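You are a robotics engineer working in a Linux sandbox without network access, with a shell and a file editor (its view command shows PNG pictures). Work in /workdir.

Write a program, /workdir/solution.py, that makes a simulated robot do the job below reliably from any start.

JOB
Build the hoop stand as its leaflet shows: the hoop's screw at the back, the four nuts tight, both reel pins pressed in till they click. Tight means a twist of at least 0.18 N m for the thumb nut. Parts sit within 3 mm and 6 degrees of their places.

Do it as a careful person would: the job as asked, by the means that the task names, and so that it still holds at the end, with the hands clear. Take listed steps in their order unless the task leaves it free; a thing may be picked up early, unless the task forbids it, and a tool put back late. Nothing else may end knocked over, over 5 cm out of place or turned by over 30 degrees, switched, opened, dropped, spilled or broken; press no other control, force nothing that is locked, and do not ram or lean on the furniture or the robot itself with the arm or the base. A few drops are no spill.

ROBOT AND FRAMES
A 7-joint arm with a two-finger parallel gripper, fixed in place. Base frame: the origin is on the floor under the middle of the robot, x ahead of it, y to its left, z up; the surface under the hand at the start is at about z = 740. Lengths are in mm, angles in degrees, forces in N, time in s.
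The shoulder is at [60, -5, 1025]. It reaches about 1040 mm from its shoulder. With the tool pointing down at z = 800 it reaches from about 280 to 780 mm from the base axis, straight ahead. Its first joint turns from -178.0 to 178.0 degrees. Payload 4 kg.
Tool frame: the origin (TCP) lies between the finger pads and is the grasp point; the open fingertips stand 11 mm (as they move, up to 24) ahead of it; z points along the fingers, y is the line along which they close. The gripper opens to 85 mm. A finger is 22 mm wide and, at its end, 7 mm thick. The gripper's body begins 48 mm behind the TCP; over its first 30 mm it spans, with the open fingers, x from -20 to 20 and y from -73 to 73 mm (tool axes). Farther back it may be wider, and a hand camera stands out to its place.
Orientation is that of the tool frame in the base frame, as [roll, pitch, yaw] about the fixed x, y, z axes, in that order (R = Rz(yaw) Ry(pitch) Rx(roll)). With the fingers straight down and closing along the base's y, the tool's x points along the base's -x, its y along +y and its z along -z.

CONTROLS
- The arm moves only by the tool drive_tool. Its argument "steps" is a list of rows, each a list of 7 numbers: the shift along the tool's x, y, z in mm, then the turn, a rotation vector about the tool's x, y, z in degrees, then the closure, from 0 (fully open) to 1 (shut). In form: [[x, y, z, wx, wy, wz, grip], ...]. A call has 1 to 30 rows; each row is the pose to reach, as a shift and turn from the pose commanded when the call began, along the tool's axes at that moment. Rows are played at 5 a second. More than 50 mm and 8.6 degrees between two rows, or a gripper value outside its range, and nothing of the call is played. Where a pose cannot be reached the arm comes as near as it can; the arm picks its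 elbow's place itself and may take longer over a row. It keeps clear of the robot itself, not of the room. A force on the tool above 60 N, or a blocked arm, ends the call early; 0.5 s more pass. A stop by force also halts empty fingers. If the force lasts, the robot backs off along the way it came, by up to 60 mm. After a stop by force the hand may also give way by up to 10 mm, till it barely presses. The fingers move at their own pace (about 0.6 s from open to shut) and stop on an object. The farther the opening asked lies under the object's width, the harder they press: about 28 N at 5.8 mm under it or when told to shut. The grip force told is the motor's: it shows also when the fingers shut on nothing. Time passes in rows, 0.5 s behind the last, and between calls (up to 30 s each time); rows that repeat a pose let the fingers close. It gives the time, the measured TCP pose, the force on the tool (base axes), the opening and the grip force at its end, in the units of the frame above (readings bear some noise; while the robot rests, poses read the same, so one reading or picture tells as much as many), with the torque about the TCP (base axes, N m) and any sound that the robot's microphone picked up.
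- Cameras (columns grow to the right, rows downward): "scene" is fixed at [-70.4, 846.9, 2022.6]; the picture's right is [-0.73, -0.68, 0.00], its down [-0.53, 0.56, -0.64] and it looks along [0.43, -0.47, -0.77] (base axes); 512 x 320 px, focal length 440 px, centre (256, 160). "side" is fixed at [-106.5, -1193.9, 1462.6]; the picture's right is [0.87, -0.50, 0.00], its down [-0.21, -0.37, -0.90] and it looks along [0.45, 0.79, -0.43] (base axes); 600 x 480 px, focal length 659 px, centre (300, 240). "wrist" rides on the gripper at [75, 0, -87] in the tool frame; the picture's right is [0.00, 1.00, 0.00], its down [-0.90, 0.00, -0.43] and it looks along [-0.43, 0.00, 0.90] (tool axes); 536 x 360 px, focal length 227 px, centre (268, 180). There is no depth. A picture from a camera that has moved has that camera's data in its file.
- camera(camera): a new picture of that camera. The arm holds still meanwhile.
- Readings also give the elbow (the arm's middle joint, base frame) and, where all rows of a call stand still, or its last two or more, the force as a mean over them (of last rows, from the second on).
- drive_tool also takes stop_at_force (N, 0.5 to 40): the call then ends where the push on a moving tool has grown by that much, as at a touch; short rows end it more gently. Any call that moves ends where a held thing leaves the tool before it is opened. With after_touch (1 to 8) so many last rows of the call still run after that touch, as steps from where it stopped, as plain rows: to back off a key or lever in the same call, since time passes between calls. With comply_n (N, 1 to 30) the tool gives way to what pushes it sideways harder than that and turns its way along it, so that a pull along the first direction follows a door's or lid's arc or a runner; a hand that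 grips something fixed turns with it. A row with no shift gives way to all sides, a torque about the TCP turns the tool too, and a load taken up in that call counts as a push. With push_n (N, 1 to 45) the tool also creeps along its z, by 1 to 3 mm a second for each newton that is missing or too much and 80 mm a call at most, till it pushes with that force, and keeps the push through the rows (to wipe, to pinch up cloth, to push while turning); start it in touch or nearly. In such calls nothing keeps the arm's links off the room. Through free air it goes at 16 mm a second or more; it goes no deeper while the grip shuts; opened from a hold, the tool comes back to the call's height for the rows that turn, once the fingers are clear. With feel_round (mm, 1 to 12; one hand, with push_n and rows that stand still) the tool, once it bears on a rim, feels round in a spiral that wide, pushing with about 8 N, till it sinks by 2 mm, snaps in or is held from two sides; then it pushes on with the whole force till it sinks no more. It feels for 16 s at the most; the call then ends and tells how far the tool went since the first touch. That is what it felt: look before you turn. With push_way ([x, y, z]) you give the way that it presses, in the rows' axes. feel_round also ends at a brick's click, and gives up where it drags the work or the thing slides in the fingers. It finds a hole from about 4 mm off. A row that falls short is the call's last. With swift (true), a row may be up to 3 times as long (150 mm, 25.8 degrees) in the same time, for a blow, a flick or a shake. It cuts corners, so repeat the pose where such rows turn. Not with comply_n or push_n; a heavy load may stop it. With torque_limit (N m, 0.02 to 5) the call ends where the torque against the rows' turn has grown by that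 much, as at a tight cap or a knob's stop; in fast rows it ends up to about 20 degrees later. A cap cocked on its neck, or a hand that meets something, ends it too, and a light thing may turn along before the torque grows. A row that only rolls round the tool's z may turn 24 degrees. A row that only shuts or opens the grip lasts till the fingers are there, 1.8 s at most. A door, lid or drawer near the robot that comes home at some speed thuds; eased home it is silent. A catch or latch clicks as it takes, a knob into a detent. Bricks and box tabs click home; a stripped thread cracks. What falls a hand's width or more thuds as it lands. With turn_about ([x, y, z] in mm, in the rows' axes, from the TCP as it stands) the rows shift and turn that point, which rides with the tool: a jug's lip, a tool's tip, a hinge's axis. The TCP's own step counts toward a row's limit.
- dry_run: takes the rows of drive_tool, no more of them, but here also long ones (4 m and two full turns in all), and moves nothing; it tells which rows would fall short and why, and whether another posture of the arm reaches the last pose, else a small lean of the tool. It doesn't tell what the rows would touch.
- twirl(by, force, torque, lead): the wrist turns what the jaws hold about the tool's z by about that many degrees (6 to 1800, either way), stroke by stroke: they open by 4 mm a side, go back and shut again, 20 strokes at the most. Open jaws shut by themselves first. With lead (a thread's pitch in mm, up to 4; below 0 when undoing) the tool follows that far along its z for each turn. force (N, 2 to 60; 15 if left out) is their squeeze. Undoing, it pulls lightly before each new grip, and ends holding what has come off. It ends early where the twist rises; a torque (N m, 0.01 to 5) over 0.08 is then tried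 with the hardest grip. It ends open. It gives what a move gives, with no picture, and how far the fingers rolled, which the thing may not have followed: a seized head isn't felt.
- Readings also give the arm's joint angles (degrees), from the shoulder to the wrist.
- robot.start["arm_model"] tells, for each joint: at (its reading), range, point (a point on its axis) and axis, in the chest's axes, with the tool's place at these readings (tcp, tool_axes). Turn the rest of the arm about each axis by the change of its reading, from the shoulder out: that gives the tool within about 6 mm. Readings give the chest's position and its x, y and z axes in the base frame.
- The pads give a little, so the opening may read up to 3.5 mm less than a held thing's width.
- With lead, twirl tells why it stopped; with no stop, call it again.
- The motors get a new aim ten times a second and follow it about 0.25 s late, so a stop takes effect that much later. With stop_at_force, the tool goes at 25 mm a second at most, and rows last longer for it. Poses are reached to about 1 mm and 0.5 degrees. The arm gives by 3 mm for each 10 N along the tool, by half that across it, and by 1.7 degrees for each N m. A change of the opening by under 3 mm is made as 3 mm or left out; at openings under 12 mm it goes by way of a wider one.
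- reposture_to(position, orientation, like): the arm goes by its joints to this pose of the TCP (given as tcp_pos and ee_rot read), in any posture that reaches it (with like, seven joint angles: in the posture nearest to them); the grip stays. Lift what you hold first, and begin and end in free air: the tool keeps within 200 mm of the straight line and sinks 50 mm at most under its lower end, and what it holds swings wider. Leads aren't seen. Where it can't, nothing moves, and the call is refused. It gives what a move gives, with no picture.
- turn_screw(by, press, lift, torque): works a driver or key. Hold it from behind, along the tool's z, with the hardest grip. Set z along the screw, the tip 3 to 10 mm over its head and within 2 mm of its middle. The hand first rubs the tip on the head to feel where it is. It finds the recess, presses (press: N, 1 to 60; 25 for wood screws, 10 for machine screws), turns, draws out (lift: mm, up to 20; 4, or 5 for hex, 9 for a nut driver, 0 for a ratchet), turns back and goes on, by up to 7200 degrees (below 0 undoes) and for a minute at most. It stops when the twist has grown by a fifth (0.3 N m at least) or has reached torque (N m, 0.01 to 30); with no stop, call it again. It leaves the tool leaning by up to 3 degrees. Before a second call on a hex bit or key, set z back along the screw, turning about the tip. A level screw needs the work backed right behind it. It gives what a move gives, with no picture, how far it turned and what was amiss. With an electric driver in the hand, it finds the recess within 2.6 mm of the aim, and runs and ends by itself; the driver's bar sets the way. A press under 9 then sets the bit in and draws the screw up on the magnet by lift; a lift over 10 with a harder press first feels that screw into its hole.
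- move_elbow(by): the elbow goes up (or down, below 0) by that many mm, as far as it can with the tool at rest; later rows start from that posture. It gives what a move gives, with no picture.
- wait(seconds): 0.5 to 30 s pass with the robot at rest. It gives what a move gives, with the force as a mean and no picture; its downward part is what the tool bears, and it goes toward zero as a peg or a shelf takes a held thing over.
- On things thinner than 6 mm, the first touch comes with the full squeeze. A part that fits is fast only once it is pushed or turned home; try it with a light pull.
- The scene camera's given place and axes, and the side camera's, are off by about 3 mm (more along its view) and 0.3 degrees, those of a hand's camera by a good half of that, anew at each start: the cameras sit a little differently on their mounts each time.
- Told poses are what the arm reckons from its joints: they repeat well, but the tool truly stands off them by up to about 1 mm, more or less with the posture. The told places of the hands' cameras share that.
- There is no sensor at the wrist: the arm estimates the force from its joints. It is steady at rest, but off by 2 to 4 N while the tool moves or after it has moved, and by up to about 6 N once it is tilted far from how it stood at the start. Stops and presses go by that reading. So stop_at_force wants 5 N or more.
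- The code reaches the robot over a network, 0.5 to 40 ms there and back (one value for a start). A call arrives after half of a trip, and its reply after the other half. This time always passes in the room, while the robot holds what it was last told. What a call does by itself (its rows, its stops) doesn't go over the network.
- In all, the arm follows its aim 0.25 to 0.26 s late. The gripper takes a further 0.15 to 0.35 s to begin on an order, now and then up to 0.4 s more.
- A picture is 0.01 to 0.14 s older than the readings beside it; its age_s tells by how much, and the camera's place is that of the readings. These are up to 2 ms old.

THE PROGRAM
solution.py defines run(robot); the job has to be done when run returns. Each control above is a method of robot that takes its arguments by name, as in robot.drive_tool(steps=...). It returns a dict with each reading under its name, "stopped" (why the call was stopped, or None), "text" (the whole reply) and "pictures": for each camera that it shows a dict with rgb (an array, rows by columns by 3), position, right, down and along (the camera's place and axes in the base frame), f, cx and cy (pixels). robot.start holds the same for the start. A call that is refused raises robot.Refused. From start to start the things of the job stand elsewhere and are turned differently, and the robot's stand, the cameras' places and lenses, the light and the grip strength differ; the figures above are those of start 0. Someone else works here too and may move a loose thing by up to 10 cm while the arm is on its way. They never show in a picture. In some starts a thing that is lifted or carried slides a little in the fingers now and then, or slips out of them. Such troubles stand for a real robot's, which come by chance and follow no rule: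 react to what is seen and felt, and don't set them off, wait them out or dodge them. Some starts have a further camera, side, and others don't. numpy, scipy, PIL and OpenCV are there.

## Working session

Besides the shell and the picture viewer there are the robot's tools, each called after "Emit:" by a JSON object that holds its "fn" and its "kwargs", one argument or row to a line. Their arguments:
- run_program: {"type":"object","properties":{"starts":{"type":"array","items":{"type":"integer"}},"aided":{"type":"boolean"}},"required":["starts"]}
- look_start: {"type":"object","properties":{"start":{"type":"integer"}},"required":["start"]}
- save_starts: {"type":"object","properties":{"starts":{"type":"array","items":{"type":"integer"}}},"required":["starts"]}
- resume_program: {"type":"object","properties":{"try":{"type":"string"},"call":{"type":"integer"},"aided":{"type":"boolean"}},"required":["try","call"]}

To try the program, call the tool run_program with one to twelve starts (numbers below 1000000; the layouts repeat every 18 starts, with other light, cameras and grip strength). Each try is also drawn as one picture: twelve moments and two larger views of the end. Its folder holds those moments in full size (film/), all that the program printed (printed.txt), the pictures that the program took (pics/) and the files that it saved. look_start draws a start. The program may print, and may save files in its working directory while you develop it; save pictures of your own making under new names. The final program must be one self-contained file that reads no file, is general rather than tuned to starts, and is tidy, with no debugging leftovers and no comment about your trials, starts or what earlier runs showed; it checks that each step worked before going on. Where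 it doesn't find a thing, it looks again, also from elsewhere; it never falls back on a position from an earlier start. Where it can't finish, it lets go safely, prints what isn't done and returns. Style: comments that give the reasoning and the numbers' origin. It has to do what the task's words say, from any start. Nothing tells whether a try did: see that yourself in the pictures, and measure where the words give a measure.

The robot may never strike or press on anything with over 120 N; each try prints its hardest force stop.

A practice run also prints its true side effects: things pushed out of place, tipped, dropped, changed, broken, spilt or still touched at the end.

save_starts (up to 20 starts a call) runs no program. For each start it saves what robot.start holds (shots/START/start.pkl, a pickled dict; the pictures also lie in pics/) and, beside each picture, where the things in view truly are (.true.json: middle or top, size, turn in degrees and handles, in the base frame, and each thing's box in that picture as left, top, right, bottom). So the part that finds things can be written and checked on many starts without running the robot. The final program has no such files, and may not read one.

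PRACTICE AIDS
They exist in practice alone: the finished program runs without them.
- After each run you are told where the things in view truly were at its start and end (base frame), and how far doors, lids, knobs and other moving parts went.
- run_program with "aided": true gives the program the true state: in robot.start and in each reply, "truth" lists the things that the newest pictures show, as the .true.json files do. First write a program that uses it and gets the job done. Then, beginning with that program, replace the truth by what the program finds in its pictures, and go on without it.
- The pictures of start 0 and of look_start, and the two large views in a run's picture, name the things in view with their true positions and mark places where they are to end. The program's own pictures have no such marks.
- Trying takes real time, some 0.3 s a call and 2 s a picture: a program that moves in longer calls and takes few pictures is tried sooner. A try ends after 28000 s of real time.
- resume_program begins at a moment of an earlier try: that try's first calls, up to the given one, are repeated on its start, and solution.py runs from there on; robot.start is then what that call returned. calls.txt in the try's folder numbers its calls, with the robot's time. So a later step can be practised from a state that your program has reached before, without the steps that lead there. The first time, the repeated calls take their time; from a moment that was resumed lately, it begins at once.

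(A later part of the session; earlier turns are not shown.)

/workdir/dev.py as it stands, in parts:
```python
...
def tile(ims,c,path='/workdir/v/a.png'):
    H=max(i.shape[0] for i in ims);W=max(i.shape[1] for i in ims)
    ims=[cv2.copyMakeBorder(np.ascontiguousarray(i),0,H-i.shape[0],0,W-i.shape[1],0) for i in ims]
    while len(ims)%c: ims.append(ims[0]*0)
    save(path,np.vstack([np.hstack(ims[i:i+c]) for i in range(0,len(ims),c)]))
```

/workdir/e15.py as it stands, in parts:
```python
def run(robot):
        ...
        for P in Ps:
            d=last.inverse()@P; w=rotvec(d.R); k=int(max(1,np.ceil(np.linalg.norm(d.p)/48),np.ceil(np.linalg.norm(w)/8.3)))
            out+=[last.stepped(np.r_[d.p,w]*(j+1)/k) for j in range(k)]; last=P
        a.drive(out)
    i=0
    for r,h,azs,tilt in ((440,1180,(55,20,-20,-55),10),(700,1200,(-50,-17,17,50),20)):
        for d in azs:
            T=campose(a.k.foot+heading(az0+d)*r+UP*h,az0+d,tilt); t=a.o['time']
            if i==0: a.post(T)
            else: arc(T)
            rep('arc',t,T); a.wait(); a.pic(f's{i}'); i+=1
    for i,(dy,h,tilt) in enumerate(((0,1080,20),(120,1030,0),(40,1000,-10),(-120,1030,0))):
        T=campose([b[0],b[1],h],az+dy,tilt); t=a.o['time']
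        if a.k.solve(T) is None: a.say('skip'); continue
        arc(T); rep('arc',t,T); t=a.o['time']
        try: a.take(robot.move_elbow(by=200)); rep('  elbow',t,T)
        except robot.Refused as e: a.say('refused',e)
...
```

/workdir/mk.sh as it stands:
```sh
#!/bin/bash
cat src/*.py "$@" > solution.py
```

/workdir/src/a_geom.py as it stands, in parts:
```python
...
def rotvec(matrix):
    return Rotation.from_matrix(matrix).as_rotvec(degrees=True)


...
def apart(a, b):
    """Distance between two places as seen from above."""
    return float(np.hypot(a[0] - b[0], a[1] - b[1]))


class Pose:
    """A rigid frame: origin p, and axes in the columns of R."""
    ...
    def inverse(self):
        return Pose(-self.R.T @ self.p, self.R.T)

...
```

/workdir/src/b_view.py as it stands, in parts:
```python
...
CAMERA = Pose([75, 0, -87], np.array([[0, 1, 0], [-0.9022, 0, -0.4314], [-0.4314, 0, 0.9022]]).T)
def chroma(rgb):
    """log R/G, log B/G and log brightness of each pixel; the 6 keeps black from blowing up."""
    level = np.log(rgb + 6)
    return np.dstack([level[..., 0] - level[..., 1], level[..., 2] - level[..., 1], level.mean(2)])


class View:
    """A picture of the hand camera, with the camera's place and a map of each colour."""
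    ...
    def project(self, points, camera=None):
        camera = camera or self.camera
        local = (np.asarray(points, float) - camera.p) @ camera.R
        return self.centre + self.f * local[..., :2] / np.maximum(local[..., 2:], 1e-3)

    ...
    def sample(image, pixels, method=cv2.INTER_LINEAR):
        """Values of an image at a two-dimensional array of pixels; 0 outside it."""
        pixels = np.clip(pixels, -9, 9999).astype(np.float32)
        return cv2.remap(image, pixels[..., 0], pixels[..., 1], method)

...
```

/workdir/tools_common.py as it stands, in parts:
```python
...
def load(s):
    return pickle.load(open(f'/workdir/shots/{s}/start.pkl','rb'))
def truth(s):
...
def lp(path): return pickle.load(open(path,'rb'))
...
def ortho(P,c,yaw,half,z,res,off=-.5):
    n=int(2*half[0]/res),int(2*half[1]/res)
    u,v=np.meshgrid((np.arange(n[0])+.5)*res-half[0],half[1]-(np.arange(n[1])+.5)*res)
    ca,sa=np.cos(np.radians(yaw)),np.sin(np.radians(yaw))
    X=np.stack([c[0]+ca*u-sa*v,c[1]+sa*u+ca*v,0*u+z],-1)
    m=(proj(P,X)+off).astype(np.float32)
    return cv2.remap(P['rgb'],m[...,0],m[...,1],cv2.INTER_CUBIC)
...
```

```bash
cd /workdir; cat runs/021_start29/log.txt; grep -v "^[sc][0-9] t" runs/021_start32/log.txt | sed 's/  */ /g' | cut -c1-150; grep -v "^[sc][0-9] t" runs/021_start21/log.txt | sed 's/  */ /g' | cut -c1-150 | tail -12; grep -h "^az" runs/021_*/log.txt | tr '\n' ' '; python - <<'EOF'
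from dev import *
S=load(11); print(S['joint angles'],S['tcp_pos'],S['ee_rot'])
EOF
```

```text
az 47 44
az 37 36
arc 7.4 [-0.4 -0.2 0.1] [-0. -0.2 0. ] [82.9 3. -9. 97.9 0.5 69.4 -0.4] 1444.8 None
arc 2.6 [ 0.1 -0.4 -0.2] [0.3 0.1 0.1] [61.9 2.3 6.1 98.6 -0.7 69. 0.9] 1444.9 None
arc 2.8 [ 0.5 -0.8 -0.2] [ 0.2 -0.1 -0.2] [38.8 2.2 23.9 98.8 -1.5 69.3 2.2] 1444.9 None
arc 2.6 [ 1.1 -0.1 -0.2] [0.1 0.3 0. ] [18.6 1.8 39. 99.5 -1.7 68.8 2.4] 1445.0 None
arc 3.1 [-0.5 -0.1 -1.5] [ 0.3 -0.4 -0.3] [ 3.2 37.3 38.6 53.7 -27.3 76.2 14.5] 1357.0 None
arc 3.3 [ 1.1 -0.4 -1. ] [-0.2 0.4 0. ] [ 33.3 35.8 30.6 54.4 -21. 73.5 11.2] 1363.9 None
arc 2.7 [0.4 1. 0.4] [ 0.1 -0.3 0.2] [ 63.8 35.7 23.3 52.7 -16.3 74.3 8.3] 1365.0 None
arc 3.3 [ 1.5 0.2 -0.9] [-0.1 0. -0.2] [ 93.7 34.8 15.9 53.6 -10.9 72.6 6.1] 1369.0 None
arc 4.1 [-1.5 0.6 -0.5] [0.1 0. 0.2] [ 58.5 18.4 30.1 104.8 -16.7 40.2 15.2] 1422.9 None
 elbow 0.9 [-1.5 0.7 -0.3] [0.2 0. 0.2] [ 58.5 18.3 30.1 104.8 -16.7 40.2 15.2] 1422.9 None
arc 7.7 [-0.6 -0.4 0. ] [-0.2 -0.1 -0.1] [ 29.6 41.4 1.2 64.7 -0.9 73.6 127.2] 1339.9 None
 elbow 0.8 [-0.8 -0.3 -0.1] [-0.2 -0.1 -0. ] [ 29.7 41.4 1.3 64.8 -0.9 73.6 127.1] 1339.9 None
arc 5.2 [ 0.3 -0.3 0.6] [ 0.1 -0.1 0.2] [47.7 35. 24.8 83.5 -6.8 71. 51.9] 1367.9 None
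 elbow 1.3 [ 0.5 -0.1 0.5] [ 0.2 -0.1 -0. ] [38.9 33.9 10. 83. 1.5 70.7 44.7] 1373.1 None
arc 10.6 [-0.9 0.5 0.2] [-0.2 0.1 0.3] [ 62.6 46.5 45.2 65.2 -31.4 80.1 -106.5] 1311.1 None
 elbow 1.7 [-0.3 -0.3 0. ] [-0.1 -0. 0.2] [ 50.3 42.1 17.4 64.7 -12. 75. -118.6] 1336.0 None
arc 3.1 [-1.7 -1. 0.4] [0. 0. 0.1] [-45.3 37.3 40.2 54. -28.2 76. 14.6] 1356.7 None
arc 2.5 [ 0.2 -0.7 0.8] [-0.4 0.1 0.1] [-14.8 36.2 33.1 53.9 -22.6 74.6 11.7] 1362.1 None
arc 2.5 [-1. -0.1 1.6] [0.3 0. 0. ] [ 15.8 35.2 25.7 53.8 -18.1 73.9 9.6] 1366.8 None
arc 2.6 [ 0.3 -0.2 0.5] [-0.4 0. -0. ] [ 45.3 34.9 17.2 53.4 -11.5 73. 6.2] 1369.1 None
arc 3.9 [-0.9 -0.6 -0.9] [ 0.4 -0.1 0.3] [ 17.6 8.7 35.1 117.4 -11.4 36.1 11.7] 1440.0 None
 elbow 0.8 [-0.2 -0. -1.2] [ 0.2 -0.2 0.2] [ 17.8 8.8 35.1 117.2 -11.1 36.2 11.4] 1440.0 None
arc 7.7 [0.5 0.2 0.7] [-0.1 0.1 -0.2] [-14.2 31.7 9.3 82.8 -5.4 65.9 132.1] 1382.0 None
 elbow 0.8 [0.3 0.3 0.5] [-0.1 0.1 -0.1] [-14.2 31.7 9.3 82.9 -5.4 65.8 132. ] 1382.0 None
arc 5.3 [-0.5 -0.9 -0.5] [-0.1 -0.1 -0.4] [ 6.7 26.9 32.1 99.6 -6.8 63.8 54.6] 1398.9 None
 elbow 1.3 [-0.4 -0.9 -0.6] [-0.1 -0.1 -0.4] [-2.6 25.4 18.4 99.2 -0.3 63.4 48. ] 1403.9 None
arc 9.7 [-0.2 0.6 -0.3] [-0. 0.3 0.2] [ 25.5 39.4 53.8 84. -32. 73.1 -101.1] 1346.9 None
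 elbow 2.3 [0.5 0.3 0.4] [-0. 0.3 0.1] [ -0.7 31.8 7.1 82.6 -3.8 65.9 -124.2] 1382.1 None
az -13 -12 az 3 -5 az 29 32 az -6 -6 az 3 2 az 15 16 az 5 13 az -2 1 az 47 44 az 12 17 az 15 8 az 37 36 [59.3, 25.0, -0.4, 86.2, 0.2, 68.8, 120.3] [297.4, 406.6, 983.0] [-180.0, 0.0, -180.0]
```

```bash
cd /workdir; sed -i 's/if i==0: a.post(T)/if i==0: a.dz(60); arc(T)/' e15.py; ./mk.sh elib.py e15.py
```

```text
(no output)
```

Emit:
{"fn": "run_program", "kwargs": {
  "starts": [29,33,34,35,36,37,38],
  "aided": true
}}

```text
start 29: the program ran to its end; ended at 70 s after 43 calls; force stops 0; side effects: none; picture: runs/022_start29/film.png
truly, at the start (base frame, mm): hoop stand base middle [435.0, 364.0, 801.0], turned -45.0 degrees; seat ring middle [161.0, 448.0, 746.0], turned 56.0 degrees; embroidery hoop middle [704.0, 250.0, 748.0], turned 36.0 degrees; clamp ring middle [323.0, 774.0, 744.0], turned 137.0 degrees; stand pillar middle [97.0, 604.0, 767.0], turned 153.0 degrees; stand pillar middle [292.0, 563.0, 767.0], turned 29.0 degrees; stand pillar middle [32.0, 582.0, 767.0], turned -111.0 degrees; stand pillar middle [172.0, 613.0, 767.0], turned -97.0 degrees; purple floss reel middle [734.0, 31.0, 761.0], turned -74.0 degrees; green floss reel middle [651.0, 68.0, 761.0], turned 55.0 degrees; pincushion middle [617.0, -14.0, 760.0], turned -56.0 degrees; thumb nut middle [287.0, 307.0, 747.0], turned -63.0 degrees; thumb nut middle [371.0, 219.0, 747.0], turned 152.0 degrees; thumb nut middle [314.0, 254.0, 747.0], turned -58.0 degrees; thumb nut middle [430.0, 127.0, 747.0], turned 12.0 degrees; reel pin middle [492.0, 167.0, 747.0], turned -170.0 degrees
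truly, at the end (base frame, mm): hoop stand base middle [435.0, 364.0, 801.0], turned -45.0 degrees; seat ring middle [161.0, 448.0, 746.0], turned 56.0 degrees; embroidery hoop middle [704.0, 250.0, 748.0], turned 36.0 degrees; clamp ring middle [323.0, 774.0, 744.0], turned 137.0 degrees; stand pillar middle [97.0, 604.0, 767.0], turned 153.0 degrees; stand pillar middle [292.0, 563.0, 767.0], turned 29.0 degrees; stand pillar middle [32.0, 582.0, 767.0], turned -111.0 degrees; stand pillar middle [172.0, 613.0, 767.0], turned -97.0 degrees; purple floss reel middle [734.0, 31.0, 761.0], turned -74.0 degrees; green floss reel middle [651.0, 68.0, 761.0], turned 55.0 degrees; pincushion middle [617.0, -14.0, 760.0], turned -56.0 degrees; thumb nut middle [287.0, 307.0, 747.0], turned -63.0 degrees; thumb nut middle [371.0, 219.0, 747.0], turned 152.0 degrees; thumb nut middle [314.0, 254.0, 747.0], turned -58.0 degrees; thumb nut middle [430.0, 127.0, 747.0], turned 12.0 degrees; reel pin middle [492.0, 167.0, 747.0], turned -170.0 degrees

start 33: the program crashed; ended at 1 s after 1 calls; force stops 0; side effects: none; picture: runs/022_start33/film.png
truly, at the start (base frame, mm): hoop stand base middle [604.0, 165.0, 801.0], turned -82.0 degrees; seat ring middle [459.0, 443.0, 746.0], turned -4.0 degrees; embroidery hoop middle [689.0, -121.0, 748.0], turned -5.0 degrees; clamp ring middle [659.0, 420.0, 744.0], turned -93.0 degrees; stand pillar middle [653.0, 622.0, 767.0], turned -7.0 degrees; stand pillar middle [448.0, 568.0, 767.0], turned -98.0 degrees; stand pillar middle [558.0, 602.0, 767.0], turned 159.0 degrees; stand pillar middle [384.0, 567.0, 767.0], turned 68.0 degrees; purple floss reel middle [555.0, -230.0, 761.0], turned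 6.0 degrees; green floss reel middle [708.0, -289.0, 761.0], turned -24.0 degrees; pincushion middle [391.0, -74.0, 760.0], turned 6.0 degrees; thumb nut middle [381.0, 297.0, 747.0], turned -18.0 degrees; thumb nut middle [374.0, 167.0, 747.0], turned -34.0 degrees; thumb nut middle [433.0, 182.0, 747.0], turned 29.0 degrees; thumb nut middle [390.0, 7.0, 747.0], turned -86.0 degrees; reel pin middle [492.0, -30.0, 747.0], turned 116.0 degrees
truly, at the end (base frame, mm): hoop stand base middle [604.0, 165.0, 801.0], turned -82.0 degrees; seat ring middle [459.0, 443.0, 746.0], turned -4.0 degrees; embroidery hoop middle [689.0, -121.0, 748.0], turned -5.0 degrees; clamp ring middle [659.0, 420.0, 744.0], turned -93.0 degrees; stand pillar middle [653.0, 622.0, 767.0], turned -7.0 degrees; stand pillar middle [448.0, 568.0, 767.0], turned -98.0 degrees; stand pillar middle [558.0, 602.0, 767.0], turned 159.0 degrees; stand pillar middle [384.0, 567.0, 767.0], turned 68.0 degrees; purple floss reel middle [555.0, -230.0, 761.0], turned 6.0 degrees; green floss reel middle [708.0, -289.0, 761.0], turned -24.0 degrees; pincushion middle [391.0, -74.0, 760.0], turned 6.0 degrees; thumb nut middle [381.0, 297.0, 747.0], turned -18.0 degrees; thumb nut middle [374.0, 167.0, 747.0], turned -34.0 degrees; thumb nut middle [433.0, 182.0, 747.0], turned 29.0 degrees; thumb nut middle [390.0, 7.0, 747.0], turned -86.0 degrees; reel pin middle [492.0, -30.0, 747.0], turned 116.0 degrees
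Traceback (most recent call last):
  File "solution.py", line 430, in run
    if i==0: a.dz(60); arc(T)
                       ~~~^^^
  File "solution.py", line 419, in arc
    q0,q1=a.k.solve(a.pose),a.k.solve(T); n=int(np.abs(q1-q0).max()/4)+2
                                                       ~~^~~
TypeError: unsupported operand type(s) for -: 'float' and 'NoneType'

start 34: the program crashed; ended at 1 s after 1 calls; force stops 0; side effects: none; picture: runs/022_start34/film.png
truly, at the start (base frame, mm): hoop stand base middle [594.0, -35.0, 801.0], turned -89.0 degrees; seat ring middle [465.0, 237.0, 746.0], turned -82.0 degrees; embroidery hoop middle [702.0, -314.0, 748.0], turned -19.0 degrees; clamp ring middle [673.0, 237.0, 744.0], turned 179.0 degrees; stand pillar middle [588.0, 405.0, 767.0], turned 30.0 degrees; stand pillar middle [414.0, 357.0, 767.0], turned -172.0 degrees; stand pillar middle [489.0, 394.0, 767.0], turned 146.0 degrees; stand pillar middle [684.0, 364.0, 767.0], turned 101.0 degrees; purple floss reel middle [560.0, -432.0, 761.0], turned 22.0 degrees; green floss reel middle [661.0, -484.0, 761.0], turned 174.0 degrees; pincushion middle [419.0, -376.0, 760.0], turned -14.0 degrees; thumb nut middle [406.0, 88.0, 747.0], turned -131.0 degrees; thumb nut middle [422.0, -113.0, 747.0], turned -43.0 degrees; thumb nut middle [422.0, -33.0, 747.0], turned 131.0 degrees; thumb nut middle [385.0, -246.0, 747.0], turned 91.0 degrees; reel pin middle [456.0, -209.0, 747.0], turned 132.0 degrees
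truly, at the end (base frame, mm): hoop stand base middle [594.0, -35.0, 801.0], turned -89.0 degrees; seat ring middle [465.0, 237.0, 746.0], turned -82.0 degrees; embroidery hoop middle [702.0, -314.0, 748.0], turned -19.0 degrees; clamp ring middle [673.0, 237.0, 744.0], turned 179.0 degrees; stand pillar middle [588.0, 405.0, 767.0], turned 30.0 degrees; stand pillar middle [414.0, 357.0, 767.0], turned -172.0 degrees; stand pillar middle [489.0, 394.0, 767.0], turned 146.0 degrees; stand pillar middle [684.0, 364.0, 767.0], turned 101.0 degrees; purple floss reel middle [560.0, -432.0, 761.0], turned 22.0 degrees; green floss reel middle [661.0, -484.0, 761.0], turned 174.0 degrees; pincushion middle [419.0, -376.0, 760.0], turned -14.0 degrees; thumb nut middle [406.0, 88.0, 747.0], turned -131.0 degrees; thumb nut middle [422.0, -113.0, 747.0], turned -43.0 degrees; thumb nut middle [422.0, -33.0, 747.0], turned 131.0 degrees; thumb nut middle [385.0, -246.0, 747.0], turned 91.0 degrees; reel pin middle [456.0, -209.0, 747.0], turned 132.0 degrees
Traceback (most recent call last):
  File "solution.py", line 430, in run
    if i==0: a.dz(60); arc(T)
                       ~~~^^^
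  File "solution.py", line 419, in arc
    q0,q1=a.k.solve(a.pose),a.k.solve(T); n=int(np.abs(q1-q0).max()/4)+2
                                                       ~~^~~
TypeError: unsupported operand type(s) for -: 'float' and 'NoneType'

start 35: the program ran to its end; ended at 67 s after 43 calls; force stops 0; side effects: none; picture: runs/022_start35/film.png
truly, at the start (base frame, mm): hoop stand base middle [414.0, 417.0, 801.0], turned -44.0 degrees; seat ring middle [175.0, 582.0, 746.0], turned -46.0 degrees; embroidery hoop middle [684.0, 329.0, 748.0], turned -46.0 degrees; clamp ring middle [352.0, 756.0, 744.0], turned -34.0 degrees; stand pillar middle [187.0, 768.0, 767.0], turned -96.0 degrees; stand pillar middle [2.0, 623.0, 767.0], turned 99.0 degrees; stand pillar middle [19.0, 565.0, 767.0], turned -22.0 degrees; stand pillar middle [519.0, 550.0, 767.0], turned 137.0 degrees; purple floss reel middle [788.0, 242.0, 761.0], turned 170.0 degrees; green floss reel middle [751.0, 192.0, 761.0], turned -23.0 degrees; pincushion middle [629.0, 149.0, 760.0], turned 43.0 degrees; thumb nut middle [225.0, 411.0, 747.0], turned 66.0 degrees; thumb nut middle [328.0, 278.0, 747.0], turned -99.0 degrees; thumb nut middle [377.0, 234.0, 747.0], turned -40.0 degrees; thumb nut middle [418.0, 179.0, 747.0], turned -81.0 degrees; reel pin middle [493.0, 239.0, 747.0], turned 154.0 degrees
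truly, at the end (base frame, mm): hoop stand base middle [414.0, 417.0, 801.0], turned -44.0 degrees; seat ring middle [175.0, 582.0, 746.0], turned -46.0 degrees; embroidery hoop middle [684.0, 329.0, 748.0], turned -46.0 degrees; clamp ring middle [352.0, 756.0, 744.0], turned -34.0 degrees; stand pillar middle [187.0, 768.0, 767.0], turned -96.0 degrees; stand pillar middle [2.0, 623.0, 767.0], turned 99.0 degrees; stand pillar middle [19.0, 565.0, 767.0], turned -22.0 degrees; stand pillar middle [519.0, 550.0, 767.0], turned 137.0 degrees; purple floss reel middle [788.0, 242.0, 761.0], turned 170.0 degrees; green floss reel middle [751.0, 192.0, 761.0], turned -23.0 degrees; pincushion middle [629.0, 149.0, 760.0], turned 43.0 degrees; thumb nut middle [225.0, 411.0, 747.0], turned 66.0 degrees; thumb nut middle [328.0, 278.0, 747.0], turned -99.0 degrees; thumb nut middle [377.0, 234.0, 747.0], turned -40.0 degrees; thumb nut middle [418.0, 179.0, 747.0], turned -81.0 degrees; reel pin middle [493.0, 239.0, 747.0], turned 154.0 degrees

start 36: the program ran to its end; ended at 72 s after 44 calls; force stops 0; side effects: none; picture: runs/022_start36/film.png
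truly, at the start (base frame, mm): hoop stand base middle [497.0, 2.0, 801.0], turned -91.0 degrees; seat ring middle [506.0, 240.0, 746.0], turned -82.0 degrees; embroidery hoop middle [553.0, -261.0, 748.0], turned 97.0 degrees; clamp ring middle [711.0, 469.0, 744.0], turned -149.0 degrees; stand pillar middle [350.0, 461.0, 767.0], turned 88.0 degrees; stand pillar middle [451.0, 388.0, 767.0], turned 150.0 degrees; stand pillar middle [404.0, 457.0, 767.0], turned -7.0 degrees; stand pillar middle [639.0, 36.0, 767.0], turned 117.0 degrees; purple floss reel middle [475.0, -471.0, 761.0], turned -172.0 degrees; green floss reel middle [676.0, -393.0, 761.0], turned -113.0 degrees; pincushion middle [357.0, -51.0, 760.0], turned 6.0 degrees; thumb nut middle [327.0, 115.0, 747.0], turned -51.0 degrees; thumb nut middle [352.0, 28.0, 747.0], turned -67.0 degrees; thumb nut middle [299.0, -5.0, 747.0], turned -108.0 degrees; thumb nut middle [355.0, -113.0, 747.0], turned -94.0 degrees; reel pin middle [393.0, -269.0, 747.0], turned 170.0 degrees
truly, at the end (base frame, mm): hoop stand base middle [497.0, 2.0, 801.0], turned -91.0 degrees; seat ring middle [506.0, 240.0, 746.0], turned -82.0 degrees; embroidery hoop middle [553.0, -261.0, 748.0], turned 97.0 degrees; clamp ring middle [711.0, 469.0, 744.0], turned -149.0 degrees; stand pillar middle [350.0, 461.0, 767.0], turned 88.0 degrees; stand pillar middle [451.0, 388.0, 767.0], turned 150.0 degrees; stand pillar middle [404.0, 457.0, 767.0], turned -7.0 degrees; stand pillar middle [639.0, 36.0, 767.0], turned 117.0 degrees; purple floss reel middle [475.0, -471.0, 761.0], turned -172.0 degrees; green floss reel middle [676.0, -393.0, 761.0], turned -113.0 degrees; pincushion middle [357.0, -51.0, 760.0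], turned 6.0 degrees; thumb nut middle [327.0, 115.0, 747.0], turned -51.0 degrees; thumb nut middle [352.0, 28.0, 747.0], turned -67.0 degrees; thumb nut middle [299.0, -5.0, 747.0], turned -108.0 degrees; thumb nut middle [355.0, -113.0, 747.0], turned -94.0 degrees; reel pin middle [393.0, -269.0, 747.0], turned 170.0 degrees

start 37: the program ran to its end; ended at 72 s after 44 calls; force stops 0; side effects: none; picture: runs/022_start37/film.png
truly, at the start (base frame, mm): hoop stand base middle [580.0, 3.0, 801.0], turned -88.0 degrees; seat ring middle [455.0, 255.0, 746.0], turned -90.0 degrees; embroidery hoop middle [651.0, -261.0, 748.0], turned -9.0 degrees; clamp ring middle [664.0, 421.0, 744.0], turned -21.0 degrees; stand pillar middle [445.0, 467.0, 767.0], turned 108.0 degrees; stand pillar middle [570.0, 211.0, 767.0], turned -128.0 degrees; stand pillar middle [563.0, 274.0, 767.0], turned 109.0 degrees; stand pillar middle [436.0, 381.0, 767.0], turned 60.0 degrees; purple floss reel middle [494.0, -404.0, 761.0], turned -40.0 degrees; green floss reel middle [673.0, -475.0, 761.0], turned -174.0 degrees; pincushion middle [401.0, -402.0, 760.0], turned -142.0 degrees; thumb nut middle [389.0, 105.0, 747.0], turned -52.0 degrees; thumb nut middle [437.0, 50.0, 747.0], turned -57.0 degrees; thumb nut middle [382.0, -66.0, 747.0], turned 157.0 degrees; thumb nut middle [452.0, -217.0, 747.0], turned -179.0 degrees; reel pin middle [452.0, -174.0, 747.0], turned -74.0 degrees
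truly, at the end (base frame, mm): hoop stand base middle [580.0, 3.0, 801.0], turned -88.0 degrees; seat ring middle [455.0, 255.0, 746.0], turned -90.0 degrees; embroidery hoop middle [651.0, -261.0, 748.0], turned -9.0 degrees; clamp ring middle [664.0, 421.0, 744.0], turned -21.0 degrees; stand pillar middle [445.0, 467.0, 767.0], turned 108.0 degrees; stand pillar middle [570.0, 211.0, 767.0], turned -128.0 degrees; stand pillar middle [563.0, 274.0, 767.0], turned 109.0 degrees; stand pillar middle [436.0, 381.0, 767.0], turned 60.0 degrees; purple floss reel middle [494.0, -404.0, 761.0], turned -40.0 degrees; green floss reel middle [673.0, -475.0, 761.0], turned -174.0 degrees; pincushion middle [401.0, -402.0, 760.0], turned -142.0 degrees; thumb nut middle [389.0, 105.0, 747.0], turned -52.0 degrees; thumb nut middle [437.0, 50.0, 747.0], turned -57.0 degrees; thumb nut middle [382.0, -66.0, 747.0], turned 157.0 degrees; thumb nut middle [452.0, -217.0, 747.0], turned -179.0 degrees; reel pin middle [452.0, -174.0, 747.0], turned -74.0 degrees

start 38: the program ran to its end; ended at 71 s after 44 calls; force stops 0; side effects: none; picture: runs/022_start38/film.png
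truly, at the start (base frame, mm): hoop stand base middle [519.0, 374.0, 801.0], turned -48.0 degrees; seat ring middle [243.0, 464.0, 746.0], turned 34.0 degrees; embroidery hoop middle [757.0, 254.0, 748.0], turned 37.0 degrees; clamp ring middle [401.0, 646.0, 744.0], turned 143.0 degrees; stand pillar middle [267.0, 706.0, 767.0], turned 92.0 degrees; stand pillar middle [209.0, 728.0, 767.0], turned -174.0 degrees; stand pillar middle [153.0, 705.0, 767.0], turned -157.0 degrees; stand pillar middle [197.0, 601.0, 767.0], turned -20.0 degrees; purple floss reel middle [696.0, -64.0, 761.0], turned -147.0 degrees; green floss reel middle [734.0, 105.0, 761.0], turned -12.0 degrees; pincushion middle [640.0, 0.0, 760.0], turned -93.0 degrees; thumb nut middle [322.0, 292.0, 747.0], turned -83.0 degrees; thumb nut middle [410.0, 233.0, 747.0], turned 23.0 degrees; thumb nut middle [387.0, 186.0, 747.0], turned -21.0 degrees; thumb nut middle [462.0, 169.0, 747.0], turned 42.0 degrees; reel pin middle [569.0, 185.0, 747.0], turned -155.0 degrees
truly, at the end (base frame, mm): hoop stand base middle [519.0, 374.0, 801.0], turned -48.0 degrees; seat ring middle [243.0, 464.0, 746.0], turned 34.0 degrees; embroidery hoop middle [757.0, 254.0, 748.0], turned 37.0 degrees; clamp ring middle [401.0, 646.0, 744.0], turned 143.0 degrees; stand pillar middle [267.0, 706.0, 767.0], turned 92.0 degrees; stand pillar middle [209.0, 728.0, 767.0], turned -174.0 degrees; stand pillar middle [153.0, 705.0, 767.0], turned -157.0 degrees; stand pillar middle [197.0, 601.0, 767.0], turned -20.0 degrees; purple floss reel middle [696.0, -64.0, 761.0], turned -147.0 degrees; green floss reel middle [734.0, 105.0, 761.0], turned -12.0 degrees; pincushion middle [640.0, 0.0, 760.0],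 turned -93.0 degrees; thumb nut middle [322.0, 292.0, 747.0], turned -83.0 degrees; thumb nut middle [410.0, 233.0, 747.0], turned 23.0 degrees; thumb nut middle [387.0, 186.0, 747.0], turned -21.0 degrees; thumb nut middle [462.0, 169.0, 747.0], turned 42.0 degrees; reel pin middle [569.0, 185.0, 747.0], turned -155.0 degrees
```

```bash
cd /workdir; cat >> dev.py <<'EOF'
SURVEYS={int(d.split('start')[1])%18:d for d in sorted(glob.glob('/workdir/runs/02[12]_start*')) if os.path.exists(d+'/c3.pkl')}
def survey(l): return [lp(f'{SURVEYS[l]}/{n}.pkl')['P'] for n in [f's{i}' for i in range(8)]+[f'c{i}' for i in range(4)] if os.path.exists(f'{SURVEYS[l]}/{n}.pkl')]
EOF
cat > t5.py <<'EOF'
from dev import *
from tools_common import ortho
ims=[]
for l in sorted(SURVEYS):
    T=lp(SURVEYS[l]+'/truth.pkl'); p=[t for t in T if t['name']=='reel pin'][0]['centre']
    V=[View(P) for P in survey(l)]
    def q(v):
        px=v.project(np.array([[p[0]+dx,p[1]+dy,745] for dx in(-60,0,60) for dy in (-100,0,60)])); return v.sample(v.clear,px[None]).sum()*1000-apart(v.camera.p,p)
    i=int(np.argmax([q(v) for v in V])); im=ortho(survey(l)[i],[p[0],p[1]-40],-90,(130,100),745,.7)
    im=np.ascontiguousarray(im); cv2.putText(im,str(l),(5,18),0,.6,(255,0,0),2); ims.append(im)
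tile(ims,4)
EOF
python t5.py
```

```text
(no output)
```

View /workdir/v/a.png

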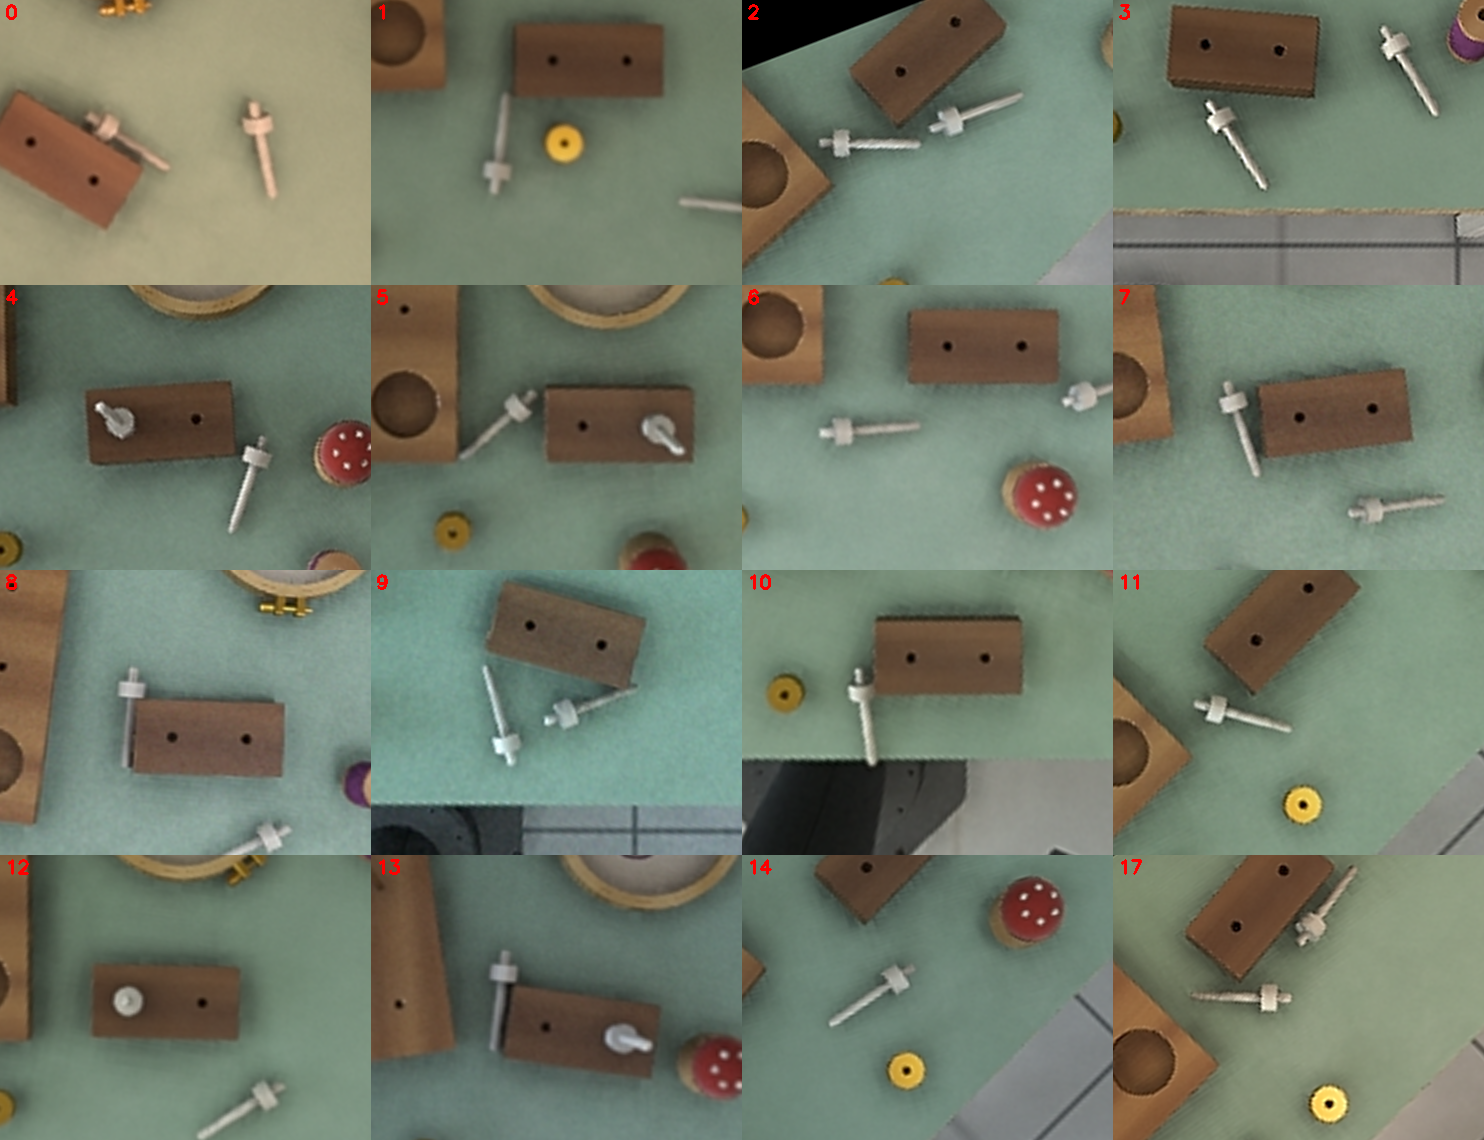

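```bash
cd /workdir; cat > t6.py <<'EOF'
from dev import *
def mode(P):
    t=chroma(cv2.GaussianBlur(P['rgb'].astype(np.float32),(0,0),1.5)).reshape(-1,3); g=-t[:,0]-t[:,1]
    t=t[(g>.14)&(g<.5)&(t[:,2]>4.2)]
    H,a,b=np.histogram2d(t[:,0],t[:,1],100,[[-.6,.4],[-.6,.4]]); H=cv2.GaussianBlur(H,(0,0),1.5); i,j=np.unravel_index(H.argmax(),H.shape)
    m=t[np.abs(t[:,:2]-[a[i]+.005,b[j]+.005]).max(1)<.06]; return np.median(m,0)
for l in sorted(SURVEYS):
    M=np.array([mode(P) for P in survey(l)]); print(l,np.median(M,0),M.min(0)-np.median(M,0),M.max(0)-np.median(M,0))
M=np.array([mode(load(s)['pictures']['scene']) for s in list(range(18))+list(range(100,140))]); print(M.min(0),M.max(0),(M[:,0]+M[:,1]).min(),(M[:,0]+M[:,1]).max())
v=View(survey(0)[2]); print(v.mat)
tile([survey(0)[2]['rgb'],survey(0)[9]['rgb'],survey(9)[2]['rgb'],survey(8)[2]['rgb']],2)
EOF
python t6.py
```

```text
0 [ 0.03 -0.23  5.02] [-0.01 -0.   -0.08] [0.01 0.01 0.05]
1 [-0.12 -0.17  4.7 ] [-0.02 -0.01 -0.05] [0.01 0.01 0.05]
2 [-0.18 -0.1   4.87] [-0.01 -0.01 -0.1 ] [0.01 0.   0.08]
3 [-0.15 -0.15  4.78] [-0.01 -0.   -0.07] [0.   0.   0.08]
4 [-0.16 -0.12  4.78] [-0.01 -0.01 -0.08] [0.   0.01 0.12]
5 [-0.17 -0.14  4.72] [-0.03 -0.01 -0.06] [0.01 0.02 0.08]
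6 [-0.17 -0.1   4.9 ] [-0.01 -0.   -0.11] [0.01 0.   0.09]
7 [-0.15 -0.12  4.91] [-0.01 -0.01 -0.12] [0.01 0.01 0.08]
8 [-0.17 -0.07  5.  ] [-0.02 -0.   -0.07] [0.01 0.   0.07]
9 [-0.29 -0.08  4.86] [-0.01 -0.01 -0.06] [0.01 0.01 0.09]
10 [-0.17 -0.16  4.97] [-0.01 -0.01 -0.09] [0.01 0.01 0.08]
11 [-0.17 -0.15  4.96] [-0.01 -0.01 -0.12] [0.01 0.02 0.09]
12 [-0.17 -0.14  4.88] [-0.   -0.01 -0.05] [0.01 0.02 0.16]
13 [-0.2  -0.06  4.84] [-0.02 -0.01 -0.07] [0.01 0.02 0.09]
14 [-0.2  -0.11  4.89] [-0.01 -0.   -0.08] [0.01 0.01 0.08]
17 [-0.1  -0.19  4.92] [-0.03 -0.01 -0.07] [0.01 0.01 0.06]
[-0.29 -0.19  4.75] [-0.1  -0.03  5.18] -0.35668993 -0.20860863
[-0.18 -0.11  4.95]
```

View /workdir/v/a.png

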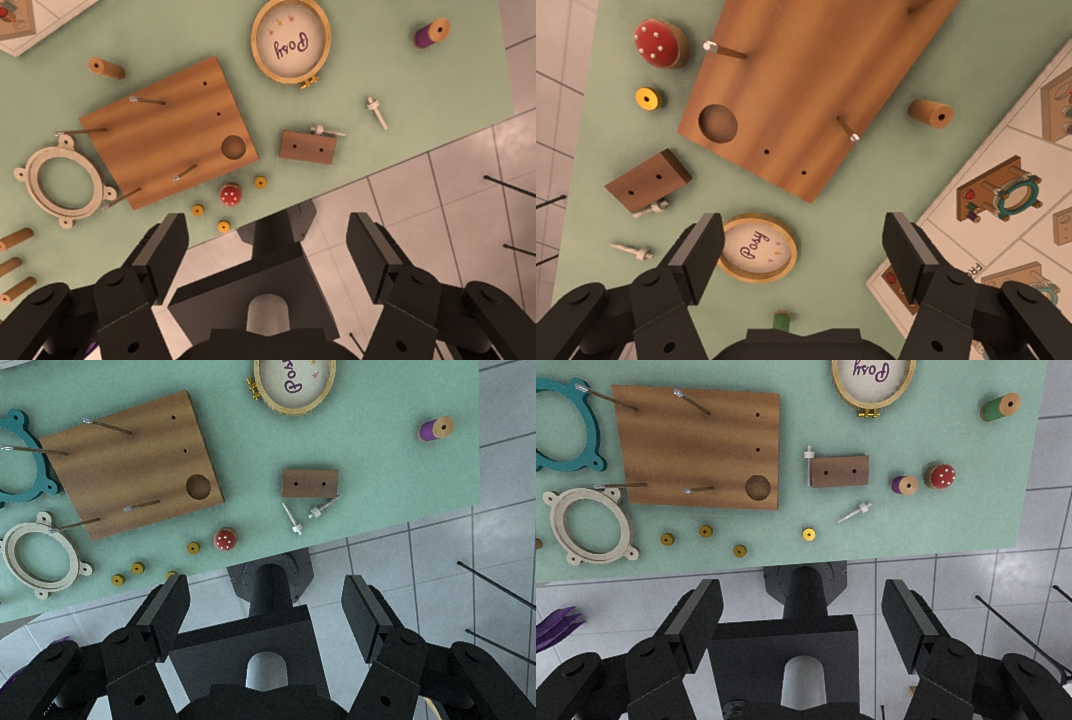

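```bash
cd /workdir; cat > t7.py <<'EOF'
from dev import *
R=[];ims=[]
for s in list(range(18))+list(range(100,140)):
    S=load(s); P=S['pictures']['wrist']; T=Pose(S['tcp_pos'],Rotation.from_euler('xyz',S['ee_rot'],degrees=True).as_matrix())
    c=T.inverse()@View(P).told; R.append([*c.p,*rotvec(CAMERA.R.T@c.R),P['f'],P['cx'],P['cy'],*P['rgb'].shape[:2],S['tcp_pos'][2]])
R=np.array(R); print(R.min(0),R.max(0),sep='\n')
print(glob.glob('runs/01[03458]_start4/*.pkl').__len__())
for d in ('010','013','014','015','016','017','018','019'): print(d,[os.path.basename(f)[:-4]+':%d'%lp(f)['w'] for f in sorted(glob.glob(f'runs/{d}_start4/*.pkl'),key=os.path.getmtime) if 'w' in lp(f)])
d='runs/007_start4/'; print(os.listdir(d))
EOF
python t7.py
```

```text
[ 74.4   -0.72 -88.07  -0.04  -0.13  -0.14 227.3  268.   180.   360.   536.   983.  ]
[  75.75    0.6   -87.1     0.23    0.11    0.12  227.3   268.    180.    360.    536.   1092.6 ]
85
010 ['pre:50', 'held:24', 'lift:24', 'over0:24', 'in0:24', 'over1:24', 'in1:24', 'over2:24', 'in2:24', 'over3:24', 'in3:23', 'over4:23', 'in4:23', 'over5:23', 'in5:23', 'felt:23', 'down:23', 'left:45']
013 ['p442344:40', 'p417438:40', 'p694318:40', 'p694378:40', 's0:85', 's1:36', 's2:20', 's3:20', 's4:20', 's5:20', 's5s:20', 's6:20']
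014 ['s7:20', 's8:33', 'h0:85', 'h1:25', 'h2:8', 'h3:8', 'h4:8', 'h5:8', 'h6:22', 'k0:85', 'k1:31', 'k2:17', 'k3:17', 'k4:17', 'k5:17', 'k6:30']
015 ['n0a:42', 'n0b:25', 'n0c:25', 'n0d:25', 'n0e0:37', 'n0e1:37', 'n0e2:37', 'n0e3:37', 'n1a:42', 'n1b:25', 'n1c:25', 'n1d:25', 'n1e0:38', 'n1e1:0']
016 ['n0d:25', 'n0e1030:37', 'n0e310:37', 'n0e0:37', 'n1d:25', 'n1e1050:38', 'n1e330:38', 'n1e0:38', 'n2d:25', 'n2e1770:0', 'n3d:0', 'n3e1900:0']
017 ['t0:25']
018 ['a0:24', 'a1:6', 'a2:6', 'a3:6', 'a5:6', 'a10:6', 'a15:6', 'a22:6', 'a30:6', 'a4:24', 'b0:20', 'b1:20', 'b2:17', 'b3:22', 'b4:22', 'b4s:22', 'b6:5', 'b7:5', 'b7s:5', 'b5:5', 'b10:5', 'b15:5', 'b22:5', 'b30:5', 'b8:22']
019 []
['g55.png', 'cush2.pkl', 'clamp1.png', 'c2.pkl', 'clamp2.pkl', 'g90.png', 'log.txt', 'sgx.png', 'sg70.png', 'film', 'mount.pkl', 'g70.png', 'cush1.pkl', 'seat2.pkl', 'reel0.png', 'sg100.png', 'cush1.png', 'calls.txt', 'pillar1.pkl', 'nut1.png', 'solution.py', 'sg100.pkl', 'pin22.png', 'pin21.png', 'reel2.pkl', 'sg70.pkl', 'hoop1.png', 'c3.pkl', 'hoop0.png', 'cush0.pkl', 'pin20.pkl', 'sg40.pkl', 'pin20.png', 'pin0.pkl', 'c0.png', 'reel0.pkl', 'c4.png', 'c1.pkl', 'g40.png', 'clamp0.pkl', 'g80.png', 'c2.png', 'nut1.pkl', 'hoop1.pkl', 'pin1.pkl', 'g100.pkl', 'pillar1.png', 'g55.pkl', 'hoop2.pkl', 'sgx.pkl', 'g40.pkl', 'c0.pkl', 'clamp2.png', 'cush0.png', 'reel2.png', 'pin2.pkl', 'g100.png', 'cush2.png', 'pillar0.pkl', 'sg0.pkl', 'pin21.pkl', 'pillar2.png', 'g80.pkl', 'pin2.png', 'clamp0.png', 'printed.txt', 'c1.png', 'pin0.png', 'truth.pkl', 'c3.png', 'nut2.pkl', 'c4.pkl', 'g70.pkl', 'nut2.png', 'clamp1.pkl', 'g20.png', 'pics', 'hoop2.png', 'seat1.pkl', 'pillar2.pkl', 'g20.pkl', 'pin1.png', 'seat2.png', 'sg40.png', 'hoop0.pkl', 'pin22.pkl', 'g90.pkl', 'sg0.png', 'seat1.png', 'pillar0.png', 'film.png']
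```

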